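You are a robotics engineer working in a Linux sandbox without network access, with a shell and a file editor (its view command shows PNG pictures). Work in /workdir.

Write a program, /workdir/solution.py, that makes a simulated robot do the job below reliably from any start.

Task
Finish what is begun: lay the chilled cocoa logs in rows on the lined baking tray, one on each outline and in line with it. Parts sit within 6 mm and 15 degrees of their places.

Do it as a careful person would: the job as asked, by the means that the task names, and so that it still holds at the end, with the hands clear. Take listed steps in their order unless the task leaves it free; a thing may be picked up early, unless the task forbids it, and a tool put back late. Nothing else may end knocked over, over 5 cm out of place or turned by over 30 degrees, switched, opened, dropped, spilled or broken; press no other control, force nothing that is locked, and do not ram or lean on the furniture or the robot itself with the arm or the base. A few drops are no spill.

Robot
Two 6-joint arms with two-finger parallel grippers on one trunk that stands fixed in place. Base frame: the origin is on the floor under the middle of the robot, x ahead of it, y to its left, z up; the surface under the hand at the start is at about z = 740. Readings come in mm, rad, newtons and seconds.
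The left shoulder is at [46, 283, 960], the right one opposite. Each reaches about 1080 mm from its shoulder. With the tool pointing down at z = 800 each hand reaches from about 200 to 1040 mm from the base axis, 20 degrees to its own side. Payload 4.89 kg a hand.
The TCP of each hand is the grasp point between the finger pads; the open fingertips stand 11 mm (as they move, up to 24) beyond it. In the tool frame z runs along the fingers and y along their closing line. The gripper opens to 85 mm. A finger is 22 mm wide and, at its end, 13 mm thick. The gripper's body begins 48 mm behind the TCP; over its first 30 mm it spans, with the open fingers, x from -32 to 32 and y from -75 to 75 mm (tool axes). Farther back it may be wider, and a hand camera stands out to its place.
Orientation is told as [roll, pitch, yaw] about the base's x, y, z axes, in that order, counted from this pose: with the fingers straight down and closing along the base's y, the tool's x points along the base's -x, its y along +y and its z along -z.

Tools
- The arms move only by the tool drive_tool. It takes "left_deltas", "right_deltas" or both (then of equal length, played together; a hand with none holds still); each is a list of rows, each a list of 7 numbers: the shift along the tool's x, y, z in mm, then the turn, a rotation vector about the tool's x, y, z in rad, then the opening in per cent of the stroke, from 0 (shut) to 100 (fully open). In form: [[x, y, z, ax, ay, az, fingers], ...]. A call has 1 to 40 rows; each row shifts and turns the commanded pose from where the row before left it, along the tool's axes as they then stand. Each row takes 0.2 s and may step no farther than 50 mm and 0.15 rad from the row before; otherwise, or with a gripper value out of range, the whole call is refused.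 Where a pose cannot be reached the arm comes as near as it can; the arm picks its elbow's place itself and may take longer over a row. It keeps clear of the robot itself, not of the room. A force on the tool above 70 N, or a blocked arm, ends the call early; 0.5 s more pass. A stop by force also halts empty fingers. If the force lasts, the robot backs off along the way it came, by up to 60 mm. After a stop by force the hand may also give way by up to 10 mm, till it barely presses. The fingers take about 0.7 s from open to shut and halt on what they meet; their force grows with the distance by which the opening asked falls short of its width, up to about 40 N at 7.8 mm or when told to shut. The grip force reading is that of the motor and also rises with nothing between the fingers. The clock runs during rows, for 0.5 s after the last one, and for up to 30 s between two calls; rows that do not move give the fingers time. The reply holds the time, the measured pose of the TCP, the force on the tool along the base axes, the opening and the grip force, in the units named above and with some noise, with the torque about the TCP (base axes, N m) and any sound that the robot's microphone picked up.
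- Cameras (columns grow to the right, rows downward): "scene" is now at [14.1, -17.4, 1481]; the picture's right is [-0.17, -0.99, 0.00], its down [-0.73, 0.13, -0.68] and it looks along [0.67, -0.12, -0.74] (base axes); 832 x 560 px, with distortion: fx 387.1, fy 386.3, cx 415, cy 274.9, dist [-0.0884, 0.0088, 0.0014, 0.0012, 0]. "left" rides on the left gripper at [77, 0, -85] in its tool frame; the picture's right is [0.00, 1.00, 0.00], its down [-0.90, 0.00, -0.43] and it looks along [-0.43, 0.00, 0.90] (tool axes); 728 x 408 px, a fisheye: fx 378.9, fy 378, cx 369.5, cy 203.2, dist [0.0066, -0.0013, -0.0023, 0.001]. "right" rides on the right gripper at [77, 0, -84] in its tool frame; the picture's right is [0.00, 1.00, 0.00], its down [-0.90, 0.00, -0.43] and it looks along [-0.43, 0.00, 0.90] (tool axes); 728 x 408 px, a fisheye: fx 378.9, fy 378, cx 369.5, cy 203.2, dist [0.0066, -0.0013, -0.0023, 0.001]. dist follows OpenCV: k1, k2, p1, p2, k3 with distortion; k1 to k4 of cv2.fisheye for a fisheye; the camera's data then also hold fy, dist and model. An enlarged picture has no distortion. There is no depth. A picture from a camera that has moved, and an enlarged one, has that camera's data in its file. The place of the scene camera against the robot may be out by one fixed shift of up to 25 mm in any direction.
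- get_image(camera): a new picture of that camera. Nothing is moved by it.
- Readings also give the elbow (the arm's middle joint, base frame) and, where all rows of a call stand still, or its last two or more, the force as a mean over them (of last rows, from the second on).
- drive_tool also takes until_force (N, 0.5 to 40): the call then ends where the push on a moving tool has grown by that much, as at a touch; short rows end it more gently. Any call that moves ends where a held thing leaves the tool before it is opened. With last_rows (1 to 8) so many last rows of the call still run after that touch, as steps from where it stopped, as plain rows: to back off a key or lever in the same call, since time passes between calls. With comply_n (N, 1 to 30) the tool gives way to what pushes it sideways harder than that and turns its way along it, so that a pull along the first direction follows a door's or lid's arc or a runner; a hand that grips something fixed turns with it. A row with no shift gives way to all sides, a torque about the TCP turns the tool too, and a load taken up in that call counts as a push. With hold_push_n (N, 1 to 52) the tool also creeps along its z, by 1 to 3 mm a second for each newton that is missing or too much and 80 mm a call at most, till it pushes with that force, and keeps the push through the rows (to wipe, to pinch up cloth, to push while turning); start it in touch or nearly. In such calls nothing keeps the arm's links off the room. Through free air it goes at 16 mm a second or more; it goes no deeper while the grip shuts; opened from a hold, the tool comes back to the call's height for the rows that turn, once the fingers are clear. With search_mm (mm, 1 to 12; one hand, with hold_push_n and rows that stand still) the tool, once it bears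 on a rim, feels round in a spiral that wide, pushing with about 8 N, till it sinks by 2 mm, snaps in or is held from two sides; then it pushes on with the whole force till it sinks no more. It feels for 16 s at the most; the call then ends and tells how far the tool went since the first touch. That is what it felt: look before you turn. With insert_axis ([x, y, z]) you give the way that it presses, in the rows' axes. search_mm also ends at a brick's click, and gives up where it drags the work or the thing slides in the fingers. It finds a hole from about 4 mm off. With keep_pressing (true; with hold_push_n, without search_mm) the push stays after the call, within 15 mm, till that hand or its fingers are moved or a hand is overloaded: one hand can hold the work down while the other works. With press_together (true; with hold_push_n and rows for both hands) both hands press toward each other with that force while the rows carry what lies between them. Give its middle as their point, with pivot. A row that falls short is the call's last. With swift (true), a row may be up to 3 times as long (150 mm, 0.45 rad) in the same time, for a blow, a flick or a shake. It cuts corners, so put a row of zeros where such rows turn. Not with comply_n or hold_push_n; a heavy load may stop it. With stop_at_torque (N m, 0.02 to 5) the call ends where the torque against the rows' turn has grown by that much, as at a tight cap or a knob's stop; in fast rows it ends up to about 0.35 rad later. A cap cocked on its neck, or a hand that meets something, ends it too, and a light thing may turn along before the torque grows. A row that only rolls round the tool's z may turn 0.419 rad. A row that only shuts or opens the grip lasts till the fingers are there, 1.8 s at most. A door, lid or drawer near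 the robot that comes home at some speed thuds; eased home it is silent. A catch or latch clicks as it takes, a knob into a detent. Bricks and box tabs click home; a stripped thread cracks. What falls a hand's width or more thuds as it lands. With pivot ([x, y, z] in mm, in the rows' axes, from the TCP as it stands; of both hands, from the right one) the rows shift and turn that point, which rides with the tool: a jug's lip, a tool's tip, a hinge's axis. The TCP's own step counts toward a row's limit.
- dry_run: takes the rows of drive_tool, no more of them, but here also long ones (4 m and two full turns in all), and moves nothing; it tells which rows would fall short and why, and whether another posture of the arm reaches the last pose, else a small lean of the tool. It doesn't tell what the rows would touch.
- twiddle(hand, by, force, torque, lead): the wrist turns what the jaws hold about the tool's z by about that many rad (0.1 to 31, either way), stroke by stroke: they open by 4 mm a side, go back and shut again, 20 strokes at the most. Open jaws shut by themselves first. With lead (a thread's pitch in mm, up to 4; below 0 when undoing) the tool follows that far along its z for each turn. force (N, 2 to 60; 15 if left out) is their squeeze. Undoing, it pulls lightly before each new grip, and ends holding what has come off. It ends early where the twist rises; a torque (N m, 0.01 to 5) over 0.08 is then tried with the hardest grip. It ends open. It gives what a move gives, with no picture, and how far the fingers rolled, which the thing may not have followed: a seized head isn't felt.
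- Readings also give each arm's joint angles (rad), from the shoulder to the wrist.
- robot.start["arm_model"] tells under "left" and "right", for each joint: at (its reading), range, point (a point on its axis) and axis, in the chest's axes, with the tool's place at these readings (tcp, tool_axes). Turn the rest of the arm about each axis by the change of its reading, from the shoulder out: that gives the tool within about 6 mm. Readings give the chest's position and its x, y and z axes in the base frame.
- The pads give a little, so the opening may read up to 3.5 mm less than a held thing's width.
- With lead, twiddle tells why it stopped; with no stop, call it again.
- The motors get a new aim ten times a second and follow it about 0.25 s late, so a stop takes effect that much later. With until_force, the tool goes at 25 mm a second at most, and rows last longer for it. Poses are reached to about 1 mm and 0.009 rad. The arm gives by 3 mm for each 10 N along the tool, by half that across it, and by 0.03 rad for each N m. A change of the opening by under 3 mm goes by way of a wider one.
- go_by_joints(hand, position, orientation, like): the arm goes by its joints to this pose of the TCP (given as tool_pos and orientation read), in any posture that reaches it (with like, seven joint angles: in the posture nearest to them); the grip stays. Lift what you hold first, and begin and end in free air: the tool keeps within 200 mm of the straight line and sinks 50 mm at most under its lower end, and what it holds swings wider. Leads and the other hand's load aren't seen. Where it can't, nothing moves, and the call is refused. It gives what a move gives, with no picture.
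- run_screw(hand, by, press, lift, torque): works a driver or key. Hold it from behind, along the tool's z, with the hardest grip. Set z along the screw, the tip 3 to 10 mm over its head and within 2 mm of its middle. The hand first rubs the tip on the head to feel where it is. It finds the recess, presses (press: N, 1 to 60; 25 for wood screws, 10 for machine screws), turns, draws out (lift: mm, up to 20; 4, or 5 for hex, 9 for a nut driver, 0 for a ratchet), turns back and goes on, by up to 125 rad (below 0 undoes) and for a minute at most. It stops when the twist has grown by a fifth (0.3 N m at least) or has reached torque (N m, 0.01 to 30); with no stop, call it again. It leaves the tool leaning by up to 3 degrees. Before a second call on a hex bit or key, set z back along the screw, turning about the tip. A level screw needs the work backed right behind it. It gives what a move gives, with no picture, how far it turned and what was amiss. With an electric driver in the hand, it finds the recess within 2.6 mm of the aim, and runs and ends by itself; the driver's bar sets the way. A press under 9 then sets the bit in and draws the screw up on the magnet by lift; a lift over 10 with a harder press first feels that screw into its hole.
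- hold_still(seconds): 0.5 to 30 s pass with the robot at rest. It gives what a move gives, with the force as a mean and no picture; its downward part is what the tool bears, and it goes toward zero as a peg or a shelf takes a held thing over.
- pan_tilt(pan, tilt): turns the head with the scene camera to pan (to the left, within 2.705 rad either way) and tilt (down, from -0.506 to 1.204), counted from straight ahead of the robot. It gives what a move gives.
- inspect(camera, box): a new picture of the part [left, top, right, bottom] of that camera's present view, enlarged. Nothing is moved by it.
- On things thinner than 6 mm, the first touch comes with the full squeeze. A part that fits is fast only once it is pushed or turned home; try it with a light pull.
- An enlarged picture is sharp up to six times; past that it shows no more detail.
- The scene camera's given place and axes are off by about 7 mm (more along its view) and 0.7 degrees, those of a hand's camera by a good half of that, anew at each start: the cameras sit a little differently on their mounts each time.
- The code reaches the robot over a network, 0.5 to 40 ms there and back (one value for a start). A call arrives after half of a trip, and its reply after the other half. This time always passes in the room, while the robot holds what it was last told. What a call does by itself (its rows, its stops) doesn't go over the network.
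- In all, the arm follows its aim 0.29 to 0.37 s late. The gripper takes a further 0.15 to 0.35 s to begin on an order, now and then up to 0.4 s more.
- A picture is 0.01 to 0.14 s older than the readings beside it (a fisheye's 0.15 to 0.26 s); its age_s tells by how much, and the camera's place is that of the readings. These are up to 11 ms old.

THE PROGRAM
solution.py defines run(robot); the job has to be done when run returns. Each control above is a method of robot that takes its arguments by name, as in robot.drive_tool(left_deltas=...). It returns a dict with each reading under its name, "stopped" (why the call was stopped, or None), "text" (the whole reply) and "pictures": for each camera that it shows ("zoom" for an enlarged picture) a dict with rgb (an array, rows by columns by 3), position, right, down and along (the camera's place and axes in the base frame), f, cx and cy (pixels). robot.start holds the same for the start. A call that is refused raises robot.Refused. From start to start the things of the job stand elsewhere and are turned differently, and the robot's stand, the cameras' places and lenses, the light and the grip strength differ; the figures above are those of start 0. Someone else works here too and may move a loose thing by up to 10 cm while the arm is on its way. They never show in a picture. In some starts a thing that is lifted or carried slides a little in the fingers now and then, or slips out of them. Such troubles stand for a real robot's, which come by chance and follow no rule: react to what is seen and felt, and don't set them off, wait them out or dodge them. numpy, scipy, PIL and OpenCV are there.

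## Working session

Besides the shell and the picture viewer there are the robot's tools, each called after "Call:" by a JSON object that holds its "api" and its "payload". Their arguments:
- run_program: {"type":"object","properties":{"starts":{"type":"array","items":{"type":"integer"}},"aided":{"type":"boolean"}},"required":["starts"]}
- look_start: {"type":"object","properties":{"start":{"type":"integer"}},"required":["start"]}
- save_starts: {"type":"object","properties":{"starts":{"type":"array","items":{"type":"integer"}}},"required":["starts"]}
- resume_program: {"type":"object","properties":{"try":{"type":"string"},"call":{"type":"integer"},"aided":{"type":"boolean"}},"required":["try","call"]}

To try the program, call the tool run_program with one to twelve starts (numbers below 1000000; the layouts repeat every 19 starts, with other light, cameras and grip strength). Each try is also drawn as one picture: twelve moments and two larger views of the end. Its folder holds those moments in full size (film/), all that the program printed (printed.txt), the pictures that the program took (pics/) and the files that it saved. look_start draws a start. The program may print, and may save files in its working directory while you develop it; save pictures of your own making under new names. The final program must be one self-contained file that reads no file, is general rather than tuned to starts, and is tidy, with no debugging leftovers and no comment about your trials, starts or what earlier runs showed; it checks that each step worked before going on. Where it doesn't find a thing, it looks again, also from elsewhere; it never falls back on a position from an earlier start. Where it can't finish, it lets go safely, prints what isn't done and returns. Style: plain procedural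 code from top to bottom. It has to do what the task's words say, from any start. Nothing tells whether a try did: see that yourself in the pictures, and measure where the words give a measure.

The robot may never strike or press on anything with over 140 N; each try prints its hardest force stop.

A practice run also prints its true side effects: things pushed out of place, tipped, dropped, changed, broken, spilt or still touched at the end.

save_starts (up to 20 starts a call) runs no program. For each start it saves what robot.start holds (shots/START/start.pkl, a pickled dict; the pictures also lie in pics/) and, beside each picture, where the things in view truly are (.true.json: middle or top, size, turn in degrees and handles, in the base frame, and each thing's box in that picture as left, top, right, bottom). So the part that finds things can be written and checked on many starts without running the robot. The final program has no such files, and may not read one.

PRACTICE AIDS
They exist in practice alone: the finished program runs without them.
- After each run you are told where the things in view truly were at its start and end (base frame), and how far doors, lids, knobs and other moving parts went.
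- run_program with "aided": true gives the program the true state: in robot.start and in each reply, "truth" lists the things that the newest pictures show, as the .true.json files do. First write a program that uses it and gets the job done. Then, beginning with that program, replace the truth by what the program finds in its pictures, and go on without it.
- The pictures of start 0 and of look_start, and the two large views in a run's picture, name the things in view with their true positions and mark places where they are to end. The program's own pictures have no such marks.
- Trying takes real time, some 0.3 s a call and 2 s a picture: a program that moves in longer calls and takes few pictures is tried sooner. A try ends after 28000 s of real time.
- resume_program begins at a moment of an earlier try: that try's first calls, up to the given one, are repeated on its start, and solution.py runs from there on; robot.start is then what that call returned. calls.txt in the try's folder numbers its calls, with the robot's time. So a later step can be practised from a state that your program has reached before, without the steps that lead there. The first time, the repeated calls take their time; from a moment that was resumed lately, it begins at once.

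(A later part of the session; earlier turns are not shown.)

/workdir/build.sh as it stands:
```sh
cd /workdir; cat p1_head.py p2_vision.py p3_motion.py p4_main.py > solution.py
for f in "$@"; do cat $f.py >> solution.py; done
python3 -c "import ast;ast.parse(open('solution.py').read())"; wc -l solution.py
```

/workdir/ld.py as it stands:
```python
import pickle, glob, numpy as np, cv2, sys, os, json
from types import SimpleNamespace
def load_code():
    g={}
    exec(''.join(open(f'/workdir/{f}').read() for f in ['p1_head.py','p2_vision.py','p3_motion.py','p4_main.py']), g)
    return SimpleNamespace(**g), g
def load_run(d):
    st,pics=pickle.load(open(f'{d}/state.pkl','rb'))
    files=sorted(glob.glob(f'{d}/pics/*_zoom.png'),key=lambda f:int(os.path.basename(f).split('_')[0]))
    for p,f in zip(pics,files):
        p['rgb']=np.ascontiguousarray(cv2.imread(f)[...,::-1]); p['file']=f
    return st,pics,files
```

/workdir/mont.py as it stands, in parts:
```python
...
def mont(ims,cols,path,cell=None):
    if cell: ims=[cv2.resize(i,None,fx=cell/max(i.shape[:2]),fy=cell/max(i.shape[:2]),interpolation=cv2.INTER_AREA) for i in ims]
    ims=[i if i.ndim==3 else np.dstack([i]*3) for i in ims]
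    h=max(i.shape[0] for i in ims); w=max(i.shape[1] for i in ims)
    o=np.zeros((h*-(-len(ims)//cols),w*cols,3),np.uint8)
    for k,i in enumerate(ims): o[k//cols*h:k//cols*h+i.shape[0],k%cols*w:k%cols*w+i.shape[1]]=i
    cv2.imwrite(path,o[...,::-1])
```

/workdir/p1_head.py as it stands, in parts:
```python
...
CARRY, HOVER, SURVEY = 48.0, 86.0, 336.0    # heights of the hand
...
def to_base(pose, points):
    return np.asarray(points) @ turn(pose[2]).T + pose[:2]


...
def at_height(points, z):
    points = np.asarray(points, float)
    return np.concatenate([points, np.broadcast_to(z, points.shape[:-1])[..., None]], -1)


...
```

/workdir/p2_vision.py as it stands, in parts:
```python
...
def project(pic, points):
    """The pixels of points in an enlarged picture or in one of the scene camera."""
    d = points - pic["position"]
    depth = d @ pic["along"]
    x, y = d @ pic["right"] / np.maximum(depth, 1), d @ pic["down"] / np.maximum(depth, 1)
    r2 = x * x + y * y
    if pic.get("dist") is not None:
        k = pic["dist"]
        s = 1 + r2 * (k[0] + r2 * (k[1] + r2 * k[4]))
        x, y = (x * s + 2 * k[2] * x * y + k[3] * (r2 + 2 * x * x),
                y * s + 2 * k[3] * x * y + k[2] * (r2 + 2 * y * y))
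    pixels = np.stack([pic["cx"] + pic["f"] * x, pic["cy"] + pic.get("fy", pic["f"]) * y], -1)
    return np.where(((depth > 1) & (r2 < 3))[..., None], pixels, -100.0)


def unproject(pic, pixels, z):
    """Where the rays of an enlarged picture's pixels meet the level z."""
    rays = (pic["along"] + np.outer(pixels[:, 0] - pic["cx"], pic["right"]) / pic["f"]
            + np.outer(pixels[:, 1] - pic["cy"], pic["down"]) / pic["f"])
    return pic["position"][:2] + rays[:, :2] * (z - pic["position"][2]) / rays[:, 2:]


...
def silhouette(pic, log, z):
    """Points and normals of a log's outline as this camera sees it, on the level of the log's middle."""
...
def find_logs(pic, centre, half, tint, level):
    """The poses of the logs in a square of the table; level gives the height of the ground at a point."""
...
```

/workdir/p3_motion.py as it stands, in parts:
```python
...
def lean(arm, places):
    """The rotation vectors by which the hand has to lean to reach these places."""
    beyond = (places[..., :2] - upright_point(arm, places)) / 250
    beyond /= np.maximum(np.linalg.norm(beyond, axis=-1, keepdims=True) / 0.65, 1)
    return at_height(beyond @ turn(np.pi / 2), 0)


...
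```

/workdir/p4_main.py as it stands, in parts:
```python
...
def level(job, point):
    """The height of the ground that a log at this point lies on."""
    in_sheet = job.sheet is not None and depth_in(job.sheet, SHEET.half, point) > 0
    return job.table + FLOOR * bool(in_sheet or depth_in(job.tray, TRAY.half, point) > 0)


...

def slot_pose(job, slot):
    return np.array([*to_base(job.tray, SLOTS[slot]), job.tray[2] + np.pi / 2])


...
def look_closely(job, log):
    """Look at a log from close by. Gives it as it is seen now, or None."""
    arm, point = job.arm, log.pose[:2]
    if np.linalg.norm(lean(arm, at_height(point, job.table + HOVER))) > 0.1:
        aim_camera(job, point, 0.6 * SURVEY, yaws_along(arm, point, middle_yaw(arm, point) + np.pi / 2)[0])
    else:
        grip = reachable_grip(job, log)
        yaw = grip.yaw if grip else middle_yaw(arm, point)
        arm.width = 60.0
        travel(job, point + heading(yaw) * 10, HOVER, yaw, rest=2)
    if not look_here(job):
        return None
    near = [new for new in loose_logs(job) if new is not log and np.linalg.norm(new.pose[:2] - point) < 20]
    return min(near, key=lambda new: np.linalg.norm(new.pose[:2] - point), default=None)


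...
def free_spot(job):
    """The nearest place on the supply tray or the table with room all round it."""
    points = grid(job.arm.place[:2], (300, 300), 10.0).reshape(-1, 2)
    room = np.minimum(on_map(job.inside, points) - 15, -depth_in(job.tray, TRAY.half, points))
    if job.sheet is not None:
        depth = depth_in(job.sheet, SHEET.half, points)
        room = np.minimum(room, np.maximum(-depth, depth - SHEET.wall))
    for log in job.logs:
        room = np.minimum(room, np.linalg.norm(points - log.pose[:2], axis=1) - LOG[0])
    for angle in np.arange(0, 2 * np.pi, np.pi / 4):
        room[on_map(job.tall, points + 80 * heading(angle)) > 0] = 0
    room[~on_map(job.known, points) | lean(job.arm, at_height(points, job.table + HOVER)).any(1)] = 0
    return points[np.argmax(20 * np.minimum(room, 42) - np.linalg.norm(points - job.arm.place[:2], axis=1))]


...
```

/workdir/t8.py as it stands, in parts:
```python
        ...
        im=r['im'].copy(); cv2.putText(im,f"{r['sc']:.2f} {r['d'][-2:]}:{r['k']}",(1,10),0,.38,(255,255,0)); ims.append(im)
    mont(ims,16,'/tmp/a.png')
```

```bash
cd /workdir; python3 - <<'EOF'
s=open('p4_main.py').read()
s=s.replace("lean(job.arm, at_height(points, job.table + HOVER)).any(1)] = 0","(leaning(job, points) > 0.001)] = 0")
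s=s.replace("if np.linalg.norm(lean(arm, at_height(point, job.table + HOVER))) > 0.1:","if leaning(job, point) > 0.1:")
s=s.replace('''def slot_pose(job, slot):''','''def leaning(job, points):
    """By what angle the hand leans when it hovers over these points."""
    return np.linalg.norm(lean(job.arm, at_height(points, job.table + HOVER)), axis=-1)


def slot_pose(job, slot):''')
open('p4_main.py','w').write(s)
EOF
sh build.sh dev
```

```text
1180 solution.py
```

Call:
{"api": "run_program", "payload": {"starts": [38,43,48,44,45,46,56,54]}}

```text
start 38: the program ran to its end; ended at 493 s after 345 calls; force stops 0; side effects: none; picture: runs/010_start38/film.png
truly, at the start (base frame, mm): chilled cocoa log middle [529.0, 52.0, 751.0], turned -45.0 degrees; chilled cocoa log middle [554.0, 27.0, 751.0], turned -45.0 degrees; chilled cocoa log middle [580.0, 1.0, 751.0], turned -45.0 degrees; chilled cocoa log middle [605.0, -24.0, 751.0], turned -45.0 degrees; chilled cocoa log middle [631.0, -50.0, 751.0], turned -45.0 degrees; chilled cocoa log middle [656.0, -75.0, 751.0], turned -45.0 degrees; chilled cocoa log middle [682.0, -100.0, 751.0], turned -45.0 degrees; chilled cocoa log middle [492.0, 16.0, 751.0], turned -45.0 degrees; chilled cocoa log middle [518.0, -10.0, 751.0], turned -45.0 degrees; chilled cocoa log middle [543.0, -35.0, 751.0], turned -45.0 degrees; chilled cocoa log middle [569.0, -61.0, 751.0], turned -45.0 degrees; chilled cocoa log middle [594.0, -86.0, 751.0], turned -45.0 degrees; chilled cocoa log middle [619.0, -112.0, 751.0], turned -45.0 degrees; chilled cocoa log middle [645.0, -137.0, 751.0], turned -45.0 degrees; chilled cocoa log middle [455.0, -21.0, 751.0], turned -45.0 degrees; chilled cocoa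 log middle [481.0, -47.0, 751.0], turned -45.0 degrees
truly, at the end (base frame, mm): chilled cocoa log middle [529.0, 52.0, 751.0], turned -45.0 degrees; chilled cocoa log middle [554.0, 27.0, 751.0], turned -45.0 degrees; chilled cocoa log middle [580.0, 1.0, 751.0], turned -45.0 degrees; chilled cocoa log middle [605.0, -24.0, 751.0], turned -45.0 degrees; chilled cocoa log middle [631.0, -49.0, 751.0], turned -45.0 degrees; chilled cocoa log middle [656.0, -75.0, 751.0], turned -45.0 degrees; chilled cocoa log middle [682.0, -100.0, 751.0], turned -45.0 degrees; chilled cocoa log middle [492.0, 16.0, 751.0], turned -45.0 degrees; chilled cocoa log middle [518.0, -10.0, 751.0], turned -45.0 degrees; chilled cocoa log middle [543.0, -35.0, 751.0], turned -45.0 degrees; chilled cocoa log middle [569.0, -61.0, 751.0], turned -45.0 degrees; chilled cocoa log middle [594.0, -86.0, 751.0], turned -45.0 degrees; chilled cocoa log middle [619.0, -112.0, 751.0], turned -45.0 degrees; chilled cocoa log middle [645.0, -137.0, 751.0], turned -45.0 degrees; chilled cocoa log middle [455.0, -21.0, 751.0], turned -45.0 degrees; chilled cocoa log middle [481.0, -47.0, 751.0], turned -45.0 degrees
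Done: every outline has its log.

start 43: the program ran to its end; ended at 1905 s after 1789 calls; force stops 0; side effects: none; picture: runs/010_start43/film.png
truly, at the start (base frame, mm): chilled cocoa log middle [564.0, 88.0, 751.0], turned -45.0 degrees; chilled cocoa log middle [590.0, 62.0, 751.0], turned -45.0 degrees; chilled cocoa log middle [615.0, 37.0, 751.0], turned -45.0 degrees; chilled cocoa log middle [641.0, 11.0, 751.0], turned -45.0 degrees; chilled cocoa log middle [666.0, -14.0, 751.0], turned -45.0 degrees; chilled cocoa log middle [692.0, -40.0, 751.0], turned -45.0 degrees; chilled cocoa log middle [717.0, -65.0, 751.0], turned -45.0 degrees; chilled cocoa log middle [528.0, 51.0, 751.0], turned -45.0 degrees; chilled cocoa log middle [553.0, 25.0, 751.0], turned -45.0 degrees; chilled cocoa log middle [578.0, 0.0, 751.0], turned -45.0 degrees; chilled cocoa log middle [604.0, -25.0, 751.0], turned -45.0 degrees; chilled cocoa log middle [629.0, -51.0, 751.0], turned -45.0 degrees; chilled cocoa log middle [655.0, -76.0, 751.0], turned -45.0 degrees; chilled cocoa log middle [680.0, -102.0, 751.0], turned -45.0 degrees; chilled cocoa log middle [491.0, 14.0, 751.0], turned -45.0 degrees; chilled cocoa log middle [516.0, -11.0, 751.0], turned -45.0 degrees
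truly, at the end (base frame, mm): chilled cocoa log middle [564.0, 88.0, 751.0], turned -45.0 degrees; chilled cocoa log middle [590.0, 62.0, 751.0], turned -45.0 degrees; chilled cocoa log middle [615.0, 37.0, 751.0], turned -45.0 degrees; chilled cocoa log middle [641.0, 11.0, 751.0], turned -45.0 degrees; chilled cocoa log middle [666.0, -14.0, 751.0], turned -45.0 degrees; chilled cocoa log middle [692.0, -40.0, 751.0], turned -45.0 degrees; chilled cocoa log middle [717.0, -65.0, 751.0], turned -45.0 degrees; chilled cocoa log middle [528.0, 51.0, 751.0], turned -45.0 degrees; chilled cocoa log middle [553.0, 25.0, 751.0], turned -45.0 degrees; chilled cocoa log middle [578.0, 0.0, 751.0], turned -45.0 degrees; chilled cocoa log middle [604.0, -25.0, 751.0], turned -45.0 degrees; chilled cocoa log middle [629.0, -51.0, 751.0], turned -45.0 degrees; chilled cocoa log middle [655.0, -76.0, 751.0], turned -45.0 degrees; chilled cocoa log middle [680.0, -102.0, 751.0], turned -45.0 degrees; chilled cocoa log middle [491.0, 14.0, 751.0], turned -45.0 degrees; chilled cocoa log middle [516.0, -11.0, 751.0], turned -45.0 degrees
Not done: too many attempts went wrong.
Outlines without a log (row, place): [(4, 1), (4, 2), (4, 3), (4, 4), (4, 5), (4, 6), (4, 7)]

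start 48: the program ran to its end; ended at 899 s after 616 calls; force stops 2, the hardest at 80 N; side effects: row log on the floor; picture: runs/010_start48/film.png
truly, at the start (base frame, mm): chilled cocoa log middle [461.0, 163.0, 751.0], turned -90.0 degrees; chilled cocoa log middle [461.0, 127.0, 751.0], turned -90.0 degrees; chilled cocoa log middle [461.0, 91.0, 751.0], turned -90.0 degrees; chilled cocoa log middle [461.0, 55.0, 751.0], turned -90.0 degrees; chilled cocoa log middle [461.0, 19.0, 751.0], turned -90.0 degrees; chilled cocoa log middle [461.0, -17.0, 751.0], turned -90.0 degrees; chilled cocoa log middle [461.0, -53.0, 751.0], turned -90.0 degrees; chilled cocoa log middle [409.0, 163.0, 751.0], turned -90.0 degrees; chilled cocoa log middle [409.0, 127.0, 751.0], turned -90.0 degrees; chilled cocoa log middle [409.0, 91.0, 751.0], turned -90.0 degrees; chilled cocoa log middle [409.0, 55.0, 751.0], turned -90.0 degrees; chilled cocoa log middle [409.0, 19.0, 751.0], turned -90.0 degrees; chilled cocoa log middle [409.0, -17.0, 751.0], turned -90.0 degrees; chilled cocoa log middle [409.0, -53.0, 751.0], turned -90.0 degrees; chilled cocoa log middle [357.0, 163.0, 751.0], turned -90.0 degrees; chilled cocoa log middle [357.0, 127.0, 751.0], turned -90.0 degrees
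truly, at the end (base frame, mm): chilled cocoa log middle [461.0, 163.0, 751.0], turned -90.0 degrees; chilled cocoa log middle [461.0, 127.0, 751.0], turned -90.0 degrees; chilled cocoa log middle [461.0, 91.0, 751.0], turned -90.0 degrees; chilled cocoa log middle [461.0, 55.0, 751.0], turned -90.0 degrees; chilled cocoa log middle [461.0, 19.0, 751.0], turned -90.0 degrees; chilled cocoa log middle [461.0, -17.0, 751.0], turned -90.0 degrees; chilled cocoa log middle [461.0, -53.0, 751.0], turned -90.0 degrees; chilled cocoa log middle [409.0, 163.0, 751.0], turned -90.0 degrees; chilled cocoa log middle [409.0, 127.0, 751.0], turned -90.0 degrees; chilled cocoa log middle [409.0, 91.0, 751.0], turned -90.0 degrees; chilled cocoa log middle [409.0, 55.0, 751.0], turned -90.0 degrees; chilled cocoa log middle [409.0, 19.0, 751.0], turned -90.0 degrees; chilled cocoa log middle [409.0, -17.0, 751.0], turned -90.0 degrees; chilled cocoa log middle [409.0, -53.0, 751.0], turned -90.0 degrees; chilled cocoa log middle [357.0, 163.0, 751.0], turned -90.0 degrees; chilled cocoa log middle [357.0, 127.0, 751.0], turned -90.0 degrees
Not done: no more logs were found that could be picked up.
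Outlines without a log (row, place): [(4, 7)]

start 44: the program ran to its end; ended at 503 s after 370 calls; force stops 0; side effects: none; picture: runs/010_start44/film.png
truly, at the start (base frame, mm): chilled cocoa log middle [529.0, 123.0, 751.0], turned -45.0 degrees; chilled cocoa log middle [554.0, 98.0, 751.0], turned -45.0 degrees; chilled cocoa log middle [580.0, 72.0, 751.0], turned -45.0 degrees; chilled cocoa log middle [605.0, 47.0, 751.0], turned -45.0 degrees; chilled cocoa log middle [631.0, 21.0, 751.0], turned -45.0 degrees; chilled cocoa log middle [656.0, -4.0, 751.0], turned -45.0 degrees; chilled cocoa log middle [682.0, -30.0, 751.0], turned -45.0 degrees; chilled cocoa log middle [492.0, 86.0, 751.0], turned -45.0 degrees; chilled cocoa log middle [518.0, 61.0, 751.0], turned -45.0 degrees; chilled cocoa log middle [543.0, 35.0, 751.0], turned -45.0 degrees; chilled cocoa log middle [569.0, 10.0, 751.0], turned -45.0 degrees; chilled cocoa log middle [594.0, -16.0, 751.0], turned -45.0 degrees; chilled cocoa log middle [619.0, -41.0, 751.0], turned -45.0 degrees; chilled cocoa log middle [645.0, -66.0, 751.0], turned -45.0 degrees; chilled cocoa log middle [455.0, 49.0, 751.0], turned -45.0 degrees; chilled cocoa log middle [481.0, 24.0, 751.0], turned -45.0 degrees
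truly, at the end (base frame, mm): chilled cocoa log middle [529.0, 123.0, 751.0], turned -45.0 degrees; chilled cocoa log middle [554.0, 98.0, 751.0], turned -45.0 degrees; chilled cocoa log middle [580.0, 72.0, 751.0], turned -45.0 degrees; chilled cocoa log middle [605.0, 47.0, 751.0], turned -45.0 degrees; chilled cocoa log middle [631.0, 21.0, 751.0], turned -45.0 degrees; chilled cocoa log middle [656.0, -4.0, 751.0], turned -45.0 degrees; chilled cocoa log middle [682.0, -30.0, 751.0], turned -45.0 degrees; chilled cocoa log middle [492.0, 86.0, 751.0], turned -45.0 degrees; chilled cocoa log middle [518.0, 61.0, 751.0], turned -45.0 degrees; chilled cocoa log middle [543.0, 35.0, 751.0], turned -45.0 degrees; chilled cocoa log middle [569.0, 10.0, 751.0], turned -45.0 degrees; chilled cocoa log middle [594.0, -16.0, 751.0], turned -45.0 degrees; chilled cocoa log middle [619.0, -41.0, 751.0], turned -45.0 degrees; chilled cocoa log middle [645.0, -66.0, 751.0], turned -45.0 degrees; chilled cocoa log middle [455.0, 50.0, 751.0], turned -45.0 degrees; chilled cocoa log middle [481.0, 24.0, 751.0], turned -45.0 degrees
Done: every outline has its log.

start 45: the program ran to its end; ended at 495 s after 351 calls; force stops 0; side effects: none; picture: runs/010_start45/film.png
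truly, at the start (base frame, mm): chilled cocoa log middle [529.0, 194.0, 751.0], turned -45.0 degrees; chilled cocoa log middle [554.0, 168.0, 751.0], turned -45.0 degrees; chilled cocoa log middle [580.0, 143.0, 751.0], turned -45.0 degrees; chilled cocoa log middle [605.0, 117.0, 751.0], turned -45.0 degrees; chilled cocoa log middle [631.0, 92.0, 751.0], turned -45.0 degrees; chilled cocoa log middle [656.0, 66.0, 751.0], turned -45.0 degrees; chilled cocoa log middle [682.0, 41.0, 751.0], turned -45.0 degrees; chilled cocoa log middle [492.0, 157.0, 751.0], turned -45.0 degrees; chilled cocoa log middle [518.0, 132.0, 751.0], turned -45.0 degrees; chilled cocoa log middle [543.0, 106.0, 751.0], turned -45.0 degrees; chilled cocoa log middle [569.0, 81.0, 751.0], turned -45.0 degrees; chilled cocoa log middle [594.0, 55.0, 751.0], turned -45.0 degrees; chilled cocoa log middle [619.0, 30.0, 751.0], turned -45.0 degrees; chilled cocoa log middle [645.0, 4.0, 751.0], turned -45.0 degrees; chilled cocoa log middle [455.0, 120.0, 751.0], turned -45.0 degrees; chilled cocoa log middle [481.0, 95.0, 751.0], turned -45.0 degrees
truly, at the end (base frame, mm): chilled cocoa log middle [529.0, 194.0, 751.0], turned -45.0 degrees; chilled cocoa log middle [554.0, 168.0, 751.0], turned -45.0 degrees; chilled cocoa log middle [580.0, 143.0, 751.0], turned -45.0 degrees; chilled cocoa log middle [605.0, 117.0, 751.0], turned -45.0 degrees; chilled cocoa log middle [631.0, 92.0, 751.0], turned -45.0 degrees; chilled cocoa log middle [656.0, 66.0, 751.0], turned -45.0 degrees; chilled cocoa log middle [682.0, 41.0, 751.0], turned -45.0 degrees; chilled cocoa log middle [492.0, 157.0, 751.0], turned -45.0 degrees; chilled cocoa log middle [518.0, 132.0, 751.0], turned -45.0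 degrees; chilled cocoa log middle [543.0, 106.0, 751.0], turned -45.0 degrees; chilled cocoa log middle [569.0, 81.0, 751.0], turned -45.0 degrees; chilled cocoa log middle [594.0, 55.0, 751.0], turned -45.0 degrees; chilled cocoa log middle [619.0, 30.0, 751.0], turned -45.0 degrees; chilled cocoa log middle [645.0, 4.0, 751.0], turned -45.0 degrees; chilled cocoa log middle [455.0, 120.0, 751.0], turned -45.0 degrees; chilled cocoa log middle [481.0, 95.0, 751.0], turned -45.0 degrees
Done: every outline has its log.

start 46: the program ran to its end; ended at 480 s after 356 calls; force stops 0; side effects: none; picture: runs/010_start46/film.png
truly, at the start (base frame, mm): chilled cocoa log middle [458.0, 194.0, 751.0], turned -45.0 degrees; chilled cocoa log middle [484.0, 168.0, 751.0], turned -45.0 degrees; chilled cocoa log middle [509.0, 143.0, 751.0], turned -45.0 degrees; chilled cocoa log middle [535.0, 117.0, 751.0], turned -45.0 degrees; chilled cocoa log middle [560.0, 92.0, 751.0], turned -45.0 degrees; chilled cocoa log middle [585.0, 66.0, 751.0], turned -45.0 degrees; chilled cocoa log middle [611.0, 41.0, 751.0], turned -45.0 degrees; chilled cocoa log middle [421.0, 157.0, 751.0], turned -45.0 degrees; chilled cocoa log middle [447.0, 132.0, 751.0], turned -45.0 degrees; chilled cocoa log middle [472.0, 106.0, 751.0], turned -45.0 degrees; chilled cocoa log middle [498.0, 81.0, 751.0], turned -45.0 degrees; chilled cocoa log middle [523.0, 55.0, 751.0], turned -45.0 degrees; chilled cocoa log middle [549.0, 30.0, 751.0], turned -45.0 degrees; chilled cocoa log middle [574.0, 4.0, 751.0], turned -45.0 degrees; chilled cocoa log middle [385.0, 120.0, 751.0], turned -45.0 degrees; chilled cocoa log middle [410.0, 95.0, 751.0], turned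 -45.0 degrees
truly, at the end (base frame, mm): chilled cocoa log middle [458.0, 194.0, 751.0], turned -45.0 degrees; chilled cocoa log middle [484.0, 168.0, 751.0], turned -45.0 degrees; chilled cocoa log middle [509.0, 143.0, 751.0], turned -45.0 degrees; chilled cocoa log middle [535.0, 117.0, 751.0], turned -45.0 degrees; chilled cocoa log middle [560.0, 92.0, 751.0], turned -45.0 degrees; chilled cocoa log middle [586.0, 66.0, 751.0], turned -45.0 degrees; chilled cocoa log middle [611.0, 41.0, 751.0], turned -45.0 degrees; chilled cocoa log middle [421.0, 157.0, 751.0], turned -45.0 degrees; chilled cocoa log middle [447.0, 132.0, 751.0], turned -45.0 degrees; chilled cocoa log middle [472.0, 106.0, 751.0], turned -45.0 degrees; chilled cocoa log middle [498.0, 81.0, 751.0], turned -45.0 degrees; chilled cocoa log middle [523.0, 55.0, 751.0], turned -45.0 degrees; chilled cocoa log middle [549.0, 30.0, 751.0], turned -45.0 degrees; chilled cocoa log middle [574.0, 4.0, 751.0], turned -45.0 degrees; chilled cocoa log middle [385.0, 120.0, 751.0], turned -45.0 degrees; chilled cocoa log middle [410.0, 95.0, 751.0], turned -45.0 degrees
Done: every outline has its log.

start 56: the program ran to its end; ended at 446 s after 323 calls; force stops 0; side effects: none; picture: runs/010_start56/film.png
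truly, at the start (base frame, mm): chilled cocoa log middle [494.0, 158.0, 751.0], turned -45.0 degrees; chilled cocoa log middle [519.0, 133.0, 751.0], turned -45.0 degrees; chilled cocoa log middle [544.0, 107.0, 751.0], turned -45.0 degrees; chilled cocoa log middle [570.0, 82.0, 751.0], turned -45.0 degrees; chilled cocoa log middle [595.0, 57.0, 751.0], turned -45.0 degrees; chilled cocoa log middle [621.0, 31.0, 751.0], turned -45.0 degrees; chilled cocoa log middle [646.0, 6.0, 751.0], turned -45.0 degrees; chilled cocoa log middle [457.0, 122.0, 751.0], turned -45.0 degrees; chilled cocoa log middle [482.0, 96.0, 751.0], turned -45.0 degrees; chilled cocoa log middle [508.0, 71.0, 751.0], turned -45.0 degrees; chilled cocoa log middle [533.0, 45.0, 751.0], turned -45.0 degrees; chilled cocoa log middle [559.0, 20.0, 751.0], turned -45.0 degrees; chilled cocoa log middle [584.0, -6.0, 751.0], turned -45.0 degrees; chilled cocoa log middle [610.0, -31.0, 751.0], turned -45.0 degrees; chilled cocoa log middle [420.0, 85.0, 751.0], turned -45.0 degrees; chilled cocoa log middle [445.0, 59.0, 751.0], turned -45.0 degrees
truly, at the end (base frame, mm): chilled cocoa log middle [494.0, 158.0, 751.0], turned -45.0 degrees; chilled cocoa log middle [519.0, 133.0, 751.0], turned -45.0 degrees; chilled cocoa log middle [544.0, 107.0, 751.0], turned -45.0 degrees; chilled cocoa log middle [570.0, 82.0, 751.0], turned -45.0 degrees; chilled cocoa log middle [595.0, 57.0, 751.0], turned -45.0 degrees; chilled cocoa log middle [621.0, 31.0, 751.0], turned -45.0 degrees; chilled cocoa log middle [646.0, 6.0, 751.0], turned -45.0 degrees; chilled cocoa log middle [457.0, 122.0, 751.0], turned -45.0 degrees; chilled cocoa log middle [482.0, 96.0, 751.0], turned -45.0 degrees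; chilled cocoa log middle [508.0, 71.0, 751.0], turned -45.0 degrees; chilled cocoa log middle [533.0, 45.0, 751.0], turned -45.0 degrees; chilled cocoa log middle [559.0, 20.0, 751.0], turned -45.0 degrees; chilled cocoa log middle [584.0, -6.0, 751.0], turned -45.0 degrees; chilled cocoa log middle [610.0, -31.0, 751.0], turned -45.0 degrees; chilled cocoa log middle [420.0, 85.0, 751.0], turned -45.0 degrees; chilled cocoa log middle [445.0, 59.0, 751.0], turned -45.0 degrees
Done: every outline has its log.

start 54: the program ran to its end; ended at 505 s after 378 calls; force stops 0; side effects: none; picture: runs/010_start54/film.png
truly, at the start (base frame, mm): chilled cocoa log middle [494.0, 158.0, 751.0], turned -45.0 degrees; chilled cocoa log middle [519.0, 133.0, 751.0], turned -45.0 degrees; chilled cocoa log middle [544.0, 107.0, 751.0], turned -45.0 degrees; chilled cocoa log middle [570.0, 82.0, 751.0], turned -45.0 degrees; chilled cocoa log middle [595.0, 57.0, 751.0], turned -45.0 degrees; chilled cocoa log middle [621.0, 31.0, 751.0], turned -45.0 degrees; chilled cocoa log middle [646.0, 6.0, 751.0], turned -45.0 degrees; chilled cocoa log middle [457.0, 122.0, 751.0], turned -45.0 degrees; chilled cocoa log middle [482.0, 96.0, 751.0], turned -45.0 degrees; chilled cocoa log middle [508.0, 71.0, 751.0], turned -45.0 degrees; chilled cocoa log middle [533.0, 45.0, 751.0], turned -45.0 degrees; chilled cocoa log middle [559.0, 20.0, 751.0], turned -45.0 degrees; chilled cocoa log middle [584.0, -6.0, 751.0], turned -45.0 degrees; chilled cocoa log middle [610.0, -31.0, 751.0], turned -45.0 degrees; chilled cocoa log middle [420.0, 85.0, 751.0], turned -45.0 degrees; chilled cocoa log middle [445.0, 59.0, 751.0], turned -45.0 degrees
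truly, at the end (base frame, mm): chilled cocoa log middle [494.0, 158.0, 751.0], turned -45.0 degrees; chilled cocoa log middle [519.0, 133.0, 751.0], turned -45.0 degrees; chilled cocoa log middle [544.0, 107.0, 751.0], turned -45.0 degrees; chilled cocoa log middle [570.0, 82.0, 751.0], turned -45.0 degrees; chilled cocoa log middle [595.0, 57.0, 751.0], turned -45.0 degrees; chilled cocoa log middle [621.0, 31.0, 751.0], turned -45.0 degrees; chilled cocoa log middle [646.0, 6.0, 751.0], turned -45.0 degrees; chilled cocoa log middle [457.0, 122.0, 751.0], turned -45.0 degrees; chilled cocoa log middle [482.0, 96.0, 751.0], turned -45.0 degrees; chilled cocoa log middle [508.0, 71.0, 751.0], turned -45.0 degrees; chilled cocoa log middle [533.0, 45.0, 751.0], turned -45.0 degrees; chilled cocoa log middle [559.0, 20.0, 751.0], turned -45.0 degrees; chilled cocoa log middle [584.0, -6.0, 751.0], turned -45.0 degrees; chilled cocoa log middle [610.0, -31.0, 751.0], turned -45.0 degrees; chilled cocoa log middle [420.0, 85.0, 751.0], turned -45.0 degrees; chilled cocoa log middle [445.0, 59.0, 751.0], turned -45.0 degrees
Done: every outline has its log.
```

```bash
cd /workdir; echo == 43; head -42 runs/010_start43/log.txt | cut -c1-220; echo == 48; cut -c1-220 runs/010_start48/log.txt | grep -v -- '-> slot' | head -70
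```

```text
== 43
[28s]   touch (empty) above goal by 11.5
[29s] calibrated [ 2.3 -5.  -0.3] [-0.48, -0.08, -0.3] [585.  -44.1] 315.76 table 740.3
[62s] survey pic 9 logs 28 open 12 sheet [290.1   8.5] [(171, 177), (325, 191), (98, 198), (-19, 183), (451, -122), (427, -48), (273, -172), (442, 19), (256, -117), (324, 23), (251, 22), (300, 101)]
[79s] pick [-17.7 181.4] pic 10 cost 0.0 shift 0 w 16 play 5 tip 2.4 firm True yaw 1.61 held 16.0 13.1
[99s]     -> slot 16 off [ 2.1 -2.1] 0.4deg pic 15 logs 28 open 11
[114s] pick [ 98.4 194.7] pic 16 cost 0.0 shift 0 w 16 play 5 tip 2.1 firm True yaw -0.41 held 16.0 13.2
[127s]     -> slot 17 off [ 1.8 -0.6] 0.3deg pic 18 logs 28 open 10
  sheet share 1.0 moved [-0.3 -3.5] pic 19
[142s] pick [253.1  20.8] pic 19 cost 0.0 shift 0 w 16 play 5 tip 1.3 firm True yaw 0.55 held 15.8 13.2
[154s]     -> slot 18 off [ 1.1 -1.1] 0.4deg pic 21 logs 28 open 9
[168s] pick [ 256.3 -116.6] pic 22 cost 0.1 shift 2 w 16 play 5 tip 4.2 firm True yaw 0.77 held 15.8 12.9
[182s]     -> slot 19 off [ 1.3 -1.5] -0.8deg pic 24 logs 28 open 8
  sheet share 1.0 moved [ 5.1 -0.5] pic 25
[197s] pick [172.6 180.3] pic 25 cost 0.0 shift 0 w 16 play 5 tip 2.8 firm True yaw 2.26 held 16.0 13.3
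[216s]   put aside at [ 82.1 170.2]
[218s]     -> seen pic 30 logs 28 open 8
[230s] pick [ 81.7 169.5] pic 31 cost 0.0 shift 0 w 16 play 5 tip 2.5 firm True yaw 0.80 held 15.9 13.0
[244s]     -> slot 20 off [ 1.  -1.4] 0.3deg pic 33 logs 28 open 7
  sheet share 1.0 moved [-5.3  1.5] pic 34
[258s] pick [ 272.2 -171.1] pic 34 cost 0.0 shift 0 w 16 play 5 tip 2.3 firm True yaw 1.88 held 15.9 13.5
[279s]   put aside at [-95.1 171.3]
[281s]     -> seen pic 39 logs 28 open 9
[284s] look [-33.6 -27.8] nothing loose; pic 40
[298s] pick [-96.4 171.7] pic 41 cost 0.0 shift 0 w 16 play 5 tip 1.4 firm True yaw 0.80 held 15.9 13.3
[316s]   put aside at [-25.1 169.3]
[318s]     -> seen pic 46 logs 28 open 7
[333s] pick [-26.3 169.7] pic 47 cost 0.0 shift 0 w 16 play 5 tip 1.6 firm True yaw 0.80 held 15.9 12.8
[353s]   put aside at [-25.  169.6]
[355s]     -> seen pic 52 logs 28 open 7
[370s] pick [-26.4 170.5] pic 53 cost 0.0 shift 0 w 16 play 5 tip 1.9 firm True yaw 0.79 held 16.1 13.1
[388s]   put aside at [-23.6 170.1]
[390s]     -> seen pic 58 logs 28 open 7
[404s] pick [-26.4 168.3] pic 59 cost 0.0 shift 0 w 16 play 5 tip 1.6 firm True yaw 0.80 held 16.0 12.9
[422s]   put aside at [-24.  170.2]
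[424s]     -> seen pic 64 logs 28 open 7
[435s] pick [-26.9 169.6] pic 65 cost 0.0 shift 0 w 16 play 5 tip 2.2 firm True yaw 0.79 held 15.9 12.8
[453s]   put aside at [-24.4 170.5]
[455s]     -> seen pic 70 logs 28 open 7
[469s] pick [-26.6 170. ] pic 71 cost 0.0 shift 0 w 16 play 5 tip 1.6 firm True yaw 0.80 held 16.2 13.2
[487s]   put aside at [ 84.3 170.5]
[489s]     -> seen pic 76 logs 28 open 7
[502s] pick [ 81.9 169.6] pic 77 cost 0.0 shift 0 w 16 play 5 tip 2.2 firm True yaw 0.77 held 15.6 12.3
== 48
  low liner share 0.21 pic 2
  low liner share 0.46 pic 3
[30s]   touch (empty) above goal by 10.1
[32s] calibrated [-0.3  2.5  7. ] [-0.39, 0.33, 0.08] [382.9  55.1] 270.0 table 740.2
  sheet share 0.77 moved [-3.5  2.2] pic 6
[56s] survey pic 7 logs 28 open 12 sheet [289.9   9.7] [(83, 240), (441, -112), (422, -56), (402, -173), (-15, -168), (482, 62), (372, 227), (315, 223), (314, 115), (243, 72), (210, 130), (147, 182)]
  unreachable [214.7  69.9 742.2] -1.26
  unreachable [214.7  69.9 742.2] 1.88
[74s] pick [ -14.4 -166.5] pic 8 cost 4.0 shift 0 w 32 play 5 tip 1.5 firm False yaw 0.35 held 32.0 20.9
[84s]   put aside at [249.2 -75.6]
[86s]     -> seen pic 9 logs 28 open 12
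[101s] pick [146.9 183.9] pic 10 cost 0.0 shift 0 w 16 play 5 tip 1.6 firm True yaw 1.34 held 15.8 21.2
[129s] pick [247.2 -76.4] pic 13 cost 0.0 shift 0 w 16 play 5 tip 1.9 firm True yaw -1.24 held 16.4 21.3
[158s] pick [242.9  73.1] pic 16 cost 0.0 shift 0 w 16 play 5 tip 1.9 firm True yaw 1.04 held 16.1 21.7
[187s]   !! drive short stopped in row 3 (right hand): the held thing left the tool; the commanded pose is now the measured one goal [ 514.4 -154.4  788.2] at [ 514.  -153.9  761.1] w 26.4
[189s]     -> seen pic 20 logs 28 open 9
[189s] pick [210.1 130.8] pic 20 None held 26.4 0.0
[204s] pick [ 82.5 239.5] pic 21 cost 0.4 shift 0 w 18 play 5 tip 2.1 firm True yaw -2.16 held 15.9 10.3
[237s] pick [314.1 115.6] pic 24 cost 0.0 shift 0 w 16 play 5 tip 2.3 firm True yaw -0.18 held 15.7 21.3
[270s]     -> seen pic 28 logs 28 open 7
[270s] pick [ 403.1 -172. ] pic 28 None held 41.8 0.0
[287s] pick [315.4 224.4] pic 29 cost 0.0 shift 0 w 16 play 5 tip 2.4 firm True yaw 0.35 held 15.9 21.8
[310s]   put aside at [ 62.  168.3]
[312s]     -> seen pic 34 logs 28 open 7
[328s] pick [ 62.1 166.7] pic 35 cost 0.0 shift 0 w 16 play 5 tip 2.3 firm True yaw -0.04 held 16.0 21.5
[350s]   put aside at [ 61.1 168.6]
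[352s]     -> seen pic 40 logs 28 open 7
[367s] pick [ 61.6 166.9] pic 41 cost 0.0 shift 0 w 16 play 5 tip 2.2 firm True yaw -0.00 held 16.0 21.2
[386s]   put aside at [ 72.2 169.4]
[388s]     -> seen pic 46 logs 28 open 8
[403s] pick [ 73.2 -29.3] pic 47 cost 2.5 shift 0 w 16 play 3 tip 2.4 firm True yaw 0.02 held 16.2 21.4
[431s] pick [ 72.5 166.8] pic 50 cost 0.0 shift 0 w 16 play 5 tip 2.3 firm True yaw -0.02 held 16.1 21.5
[463s] pick [421.8 -55.3] pic 53 cost 4.4 shift 0 w 16 play 5 tip 4.4 firm False yaw 1.51 held 16.4 22.9
[471s]   put aside at [441.  -10.1]
[473s]     -> seen pic 54 logs 28 open 6
[491s] pick [ 441.8 -111.4] pic 55 cost 5.3 shift 0 w 18 play 5 tip 6.2 firm False yaw -0.04 held 16.4 14.0
[500s]   put aside at [502.4  -7.2]
[502s]     -> seen pic 56 logs 28 open 6
[518s] pick [441.7 -12.2] pic 57 cost 0.0 shift 0 w 16 play 5 tip 1.2 firm True yaw 1.53 held 15.9 21.2
[549s] pick [372.2 228.2] pic 60 cost 0.0 shift 0 w 16 play 5 tip 2.0 firm True yaw -0.76 held 16.0 21.4
[578s] pick [482.9  62. ] pic 63 cost 0.0 shift 0 w 16 play 5 tip 1.5 firm True yaw 0.88 held 16.2 20.9
[608s] pick [502.2 -10.1] pic 66 cost 0.0 shift 0 w 16 play 5 tip 2.0 firm True yaw -0.06 held 16.0 21.3
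[638s] pick [210.5 130.3] pic 69 cost 5.3 shift 0 w 16 play 5 tip 9.2 firm False yaw 0.83 held 13.3 7.0
[647s]   put aside at [241.  102.3]
[649s]     -> seen pic 70 logs 28 open 2
[663s] pick [239.1 100.9] pic 71 cost 0.0 shift 0 w 16 play 5 tip 2.7 firm True yaw 0.83 held 16.1 21.2
[701s]   !! drive short stopped in row 4 (right hand): the held thing left the tool; the commanded pose is now the measured one goal [ 212.5 -346.5  788.2] at [ 210.6 -347.3  756.5] w 27.2
[703s]     -> seen pic 75 logs 28 open 1
[703s] pick [ 402.7 -172.4] pic 75 None held 24.1 0.0
[719s]     -> seen pic 77 logs 28 open 1
[719s] pick [ 408.6 -174.6] pic 77 None held 42.3 0.1
[740s]   !! drive short stopped in row 1 (right hand): the held thing left the tool; the commanded pose is now the measured one goal None at [ 210.8 -353.5  749.5] w 21.4
[747s]     -> seen pic 79 logs 29 open 1
[747s] pick [ 408.6 -173.9] pic 79 None held 41.3 0.1
[772s]     -> seen pic 81 logs 28 open 1
[772s] pick [ 418.  -183.5] pic 81 None held 34.0 0.1
[777s] look [ 418.  -183.5] nothing loose; pic 82
  sheet share 0.99 moved [-1.8  3.1] pic 83
[826s] survey pic 92 logs 27 open 1 sheet [290.2   9.2] []
  sheet share 0.96 moved [-4.  -3.1] pic 96
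[868s] survey pic 99 logs 28 open 1 sheet [290.7   9.5] [(213, 506)]
[872s]   !! drive short stopped in row 12 (right hand): the force on the tool passed its limit at 78 N (the readings are from after the stop); the commanded pose is now the measured one goal [ 898.3 -155.1  826.2] at [ 8
[872s] look [212.8 505.6] nothing loose; pic 100
[874s]   !! drive short stopped in row 6 (right hand): the force on the tool passed its limit at 80 N (the readings are from after the stop); the commanded pose is now the measured one goal [ 836.1 -273.1  826.2] at [ 85
[874s] look [336.5 459.9] nothing loose; pic 101
[879s]   !! drive short None goal [ 382.5   98.7 1076.2] at [ 374.9   90.4 1084. ] w 85.4
  sheet share 0.76 moved [ 6.3 -0. ] pic 102
[890s] survey pic 103 logs 28 open 1 sheet [291.1  10. ] [(746, -191)]
[896s] look [ 745.8 -191.1] nothing loose; pic 104
END [899s] open [27] logs 27 worst 1.7 3.1 real 1323 pics 104
```

```bash
cd /workdir; cat > summ.sh <<'EOF'
# unusual lines of dev logs
for d in "$@"; do echo "== $d"; awk '
/calibrated|touch \(empty\) above goal by 1[0-9]/ {next}
/pick .* firm True/ && !/None/ {next}
/-> seen|put aside|sheet share/ {next}
/-> slot/ { s=$0; sub(/.*off \[/,"",s); gsub(/\]|deg/,"",s); split(s,a," "); if (a[1]*a[1]+a[2]*a[2]<6.3 && a[3]*a[3]<25) next }
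{ sub(/sheet \[.*\] \[\(.*/,""); print substr($0,1,170)}' $d/log.txt | head -${N:-30}; done
EOF
sh summ.sh runs/010_start{38,44,45,46,56,54}
```

```text
== runs/010_start38
[30s]   touch (empty) above goal by 20.8
[71s] survey pic 10 logs 28 open 12 
[194s] pick [ 230.  -142.9] pic 23 cost 6.0 shift -6 w 32 play 5 tip 2.3 firm False yaw 0.84 held 32.8 20.2
[270s]   !! drive short stopped in row 3 (right hand): the held thing left the tool; the commanded pose is now the measured one goal [ 881.1 -210.   788.2] at [ 882.  -21
[272s] pick [326.1 144.1] pic 32 None held 27.1 0.1
[343s] pick [386.  226.4] pic 39 cost 4.2 shift 0 w 16 play 5 tip 4.2 firm False yaw -0.06 held 15.9 16.1
[449s] pick [327.4 142. ] pic 50 cost 5.3 shift 0 w 16 play 5 tip 9.2 firm False yaw 1.83 held 13.4 7.2
END [493s] open [] logs 28 worst 1.9 3.2 real 815 pics 55
== runs/010_start44
  low liner share 0.33 pic 3
[48s] survey pic 6 logs 28 open 12 
[68s] pick [173.3  78.7] pic 7 cost 4.4 shift 2 w 32 play 5 tip 1.6 firm False yaw 2.30 held 32.6 24.6
[302s] pick [274.7 133. ] pic 30 cost 4.4 shift -2 w 32 play 5 tip 2.0 firm False yaw 0.76 held 32.3 23.8
[427s] pick [337.5 217.6] pic 41 cost 4.1 shift 0 w 16 play 5 tip 3.7 firm False yaw 1.24 held 16.7 26.2
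END [503s] open [] logs 28 worst 2.1 1.1 real 807 pics 49
== runs/010_start45
[30s]   touch (empty) above goal by 21.7
[49s] survey pic 6 logs 28 open 12 
[66s] pick [  84.6 -147.3] pic 7 cost 4.0 shift 0 w 32 play 5 tip 2.6 firm False yaw 0.75 held 32.1 24.5
[224s] pick [294.5 122. ] pic 24 cost 5.3 shift 0 w 16 play 5 tip 8.8 firm False yaw 2.28 held 13.0 11.7
[278s] pick [251.2 205.4] pic 29 cost 4.0 shift 0 w 16 play 5 tip 2.8 firm False yaw 1.45 held 16.2 24.3
[391s] pick [348.9 193. ] pic 40 cost 4.2 shift 0 w 32 play 5 tip 2.6 firm False yaw 0.27 held 31.8 22.5
END [495s] open [] logs 28 worst 2.5 2.0 real 811 pics 51
== runs/010_start46
  low liner share 0.46 pic 2
  low liner share 0.35 pic 3
[49s] survey pic 6 logs 28 open 12 
[68s] pick [175.5 -78.3] pic 7 cost 4.3 shift -4 w 32 play 5 tip 1.9 firm False yaw -0.69 held 31.9 20.2
[207s] pick [176.8 140.4] pic 21 cost 5.3 shift 4 w 32 play 4 tip 2.1 firm False yaw 2.22 held 32.6 23.9
[375s] pick [359.8  58.4] pic 38 cost 4.4 shift 0 w 32 play 5 tip 2.0 firm False yaw 2.14 held 32.9 24.4
END [480s] open [] logs 28 worst 2.3 3.4 real 801 pics 49
== runs/010_start56
[63s] survey pic 9 logs 28 open 12 
[280s] pick [351.9  77.9] pic 31 cost 5.3 shift 0 w 16 play 5 tip 8.7 firm False yaw 1.34 held 13.5 6.6
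END [446s] open [] logs 28 worst 1.8 2.3 real 740 pics 48
== runs/010_start54
[30s]   touch (empty) above goal by 20.3
[68s] survey pic 9 logs 28 open 12 
[121s] pick [179.2  31.3] pic 15 cost 5.1 shift 6 w 32 play 5 tip 1.5 firm False yaw 2.33 held 32.8 19.2
[288s] pick [191.4 166.3] pic 35 cost 4.0 shift 0 w 32 play 5 tip 2.3 firm False yaw 1.51 held 32.2 15.9
[370s] pick [361.7  19. ] pic 43 cost 4.1 shift 2 w 32 play 5 tip 2.5 firm False yaw 2.10 held 32.1 15.8
END [505s] open [] logs 28 worst 3.3 2.7 real 843 pics 57
```

```bash
cd /workdir; cat > show.py <<'EOF'
import sys; sys.path.insert(0,'/workdir')
from ld import *; from mont import mont
S,g=load_code()
# usage: show.py cols cell run:k,k,k ...
ims=[]
for a in sys.argv[3:]:
  d,ks=a.split(':'); st,pics,files=load_run('/workdir/runs/'+d); job=SimpleNamespace(**st)
  for k in map(int,ks.split(',')):
    p=pics[k-1]; eye=p['position']; above=eye[2]-job.table
    c=S.unproject(p,np.array([[p['cx'],p['cy']-.16*p['f']]]),job.table)[0]
    im=p['rgb'].copy()
    for l in S.find_logs(p,c,0.85*above,job.tint,lambda q:S.level(job,q)):
        z=S.level(job,l[:2])+7.5
        pts,_=S.silhouette(p,l,z); px=S.project(p,S.at_height(pts,z))
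        cv2.polylines(im,[np.int32(px*8)],True,(0,255,0),1,cv2.LINE_AA,3)
    for u,v in S.project(p,S.at_height(S.to_base(job.tray,S.LINES),job.table+3.8)): cv2.circle(im,(int(u*8),int(v*8)),8,(0,255,255),-1,cv2.LINE_AA,3)
    cv2.putText(im,f'{d[-3:]}:{k}',(5,590),0,1,(255,255,0),2)
    ims.append(im[:600])
mont(ims,int(sys.argv[1]),'/tmp/a.png',int(sys.argv[2]))
EOF
python3 show.py 4 470 010_start43:1,2,3,11,12,13,14,35 010_start48:30,31,32,33
```

```text
(no output)
```

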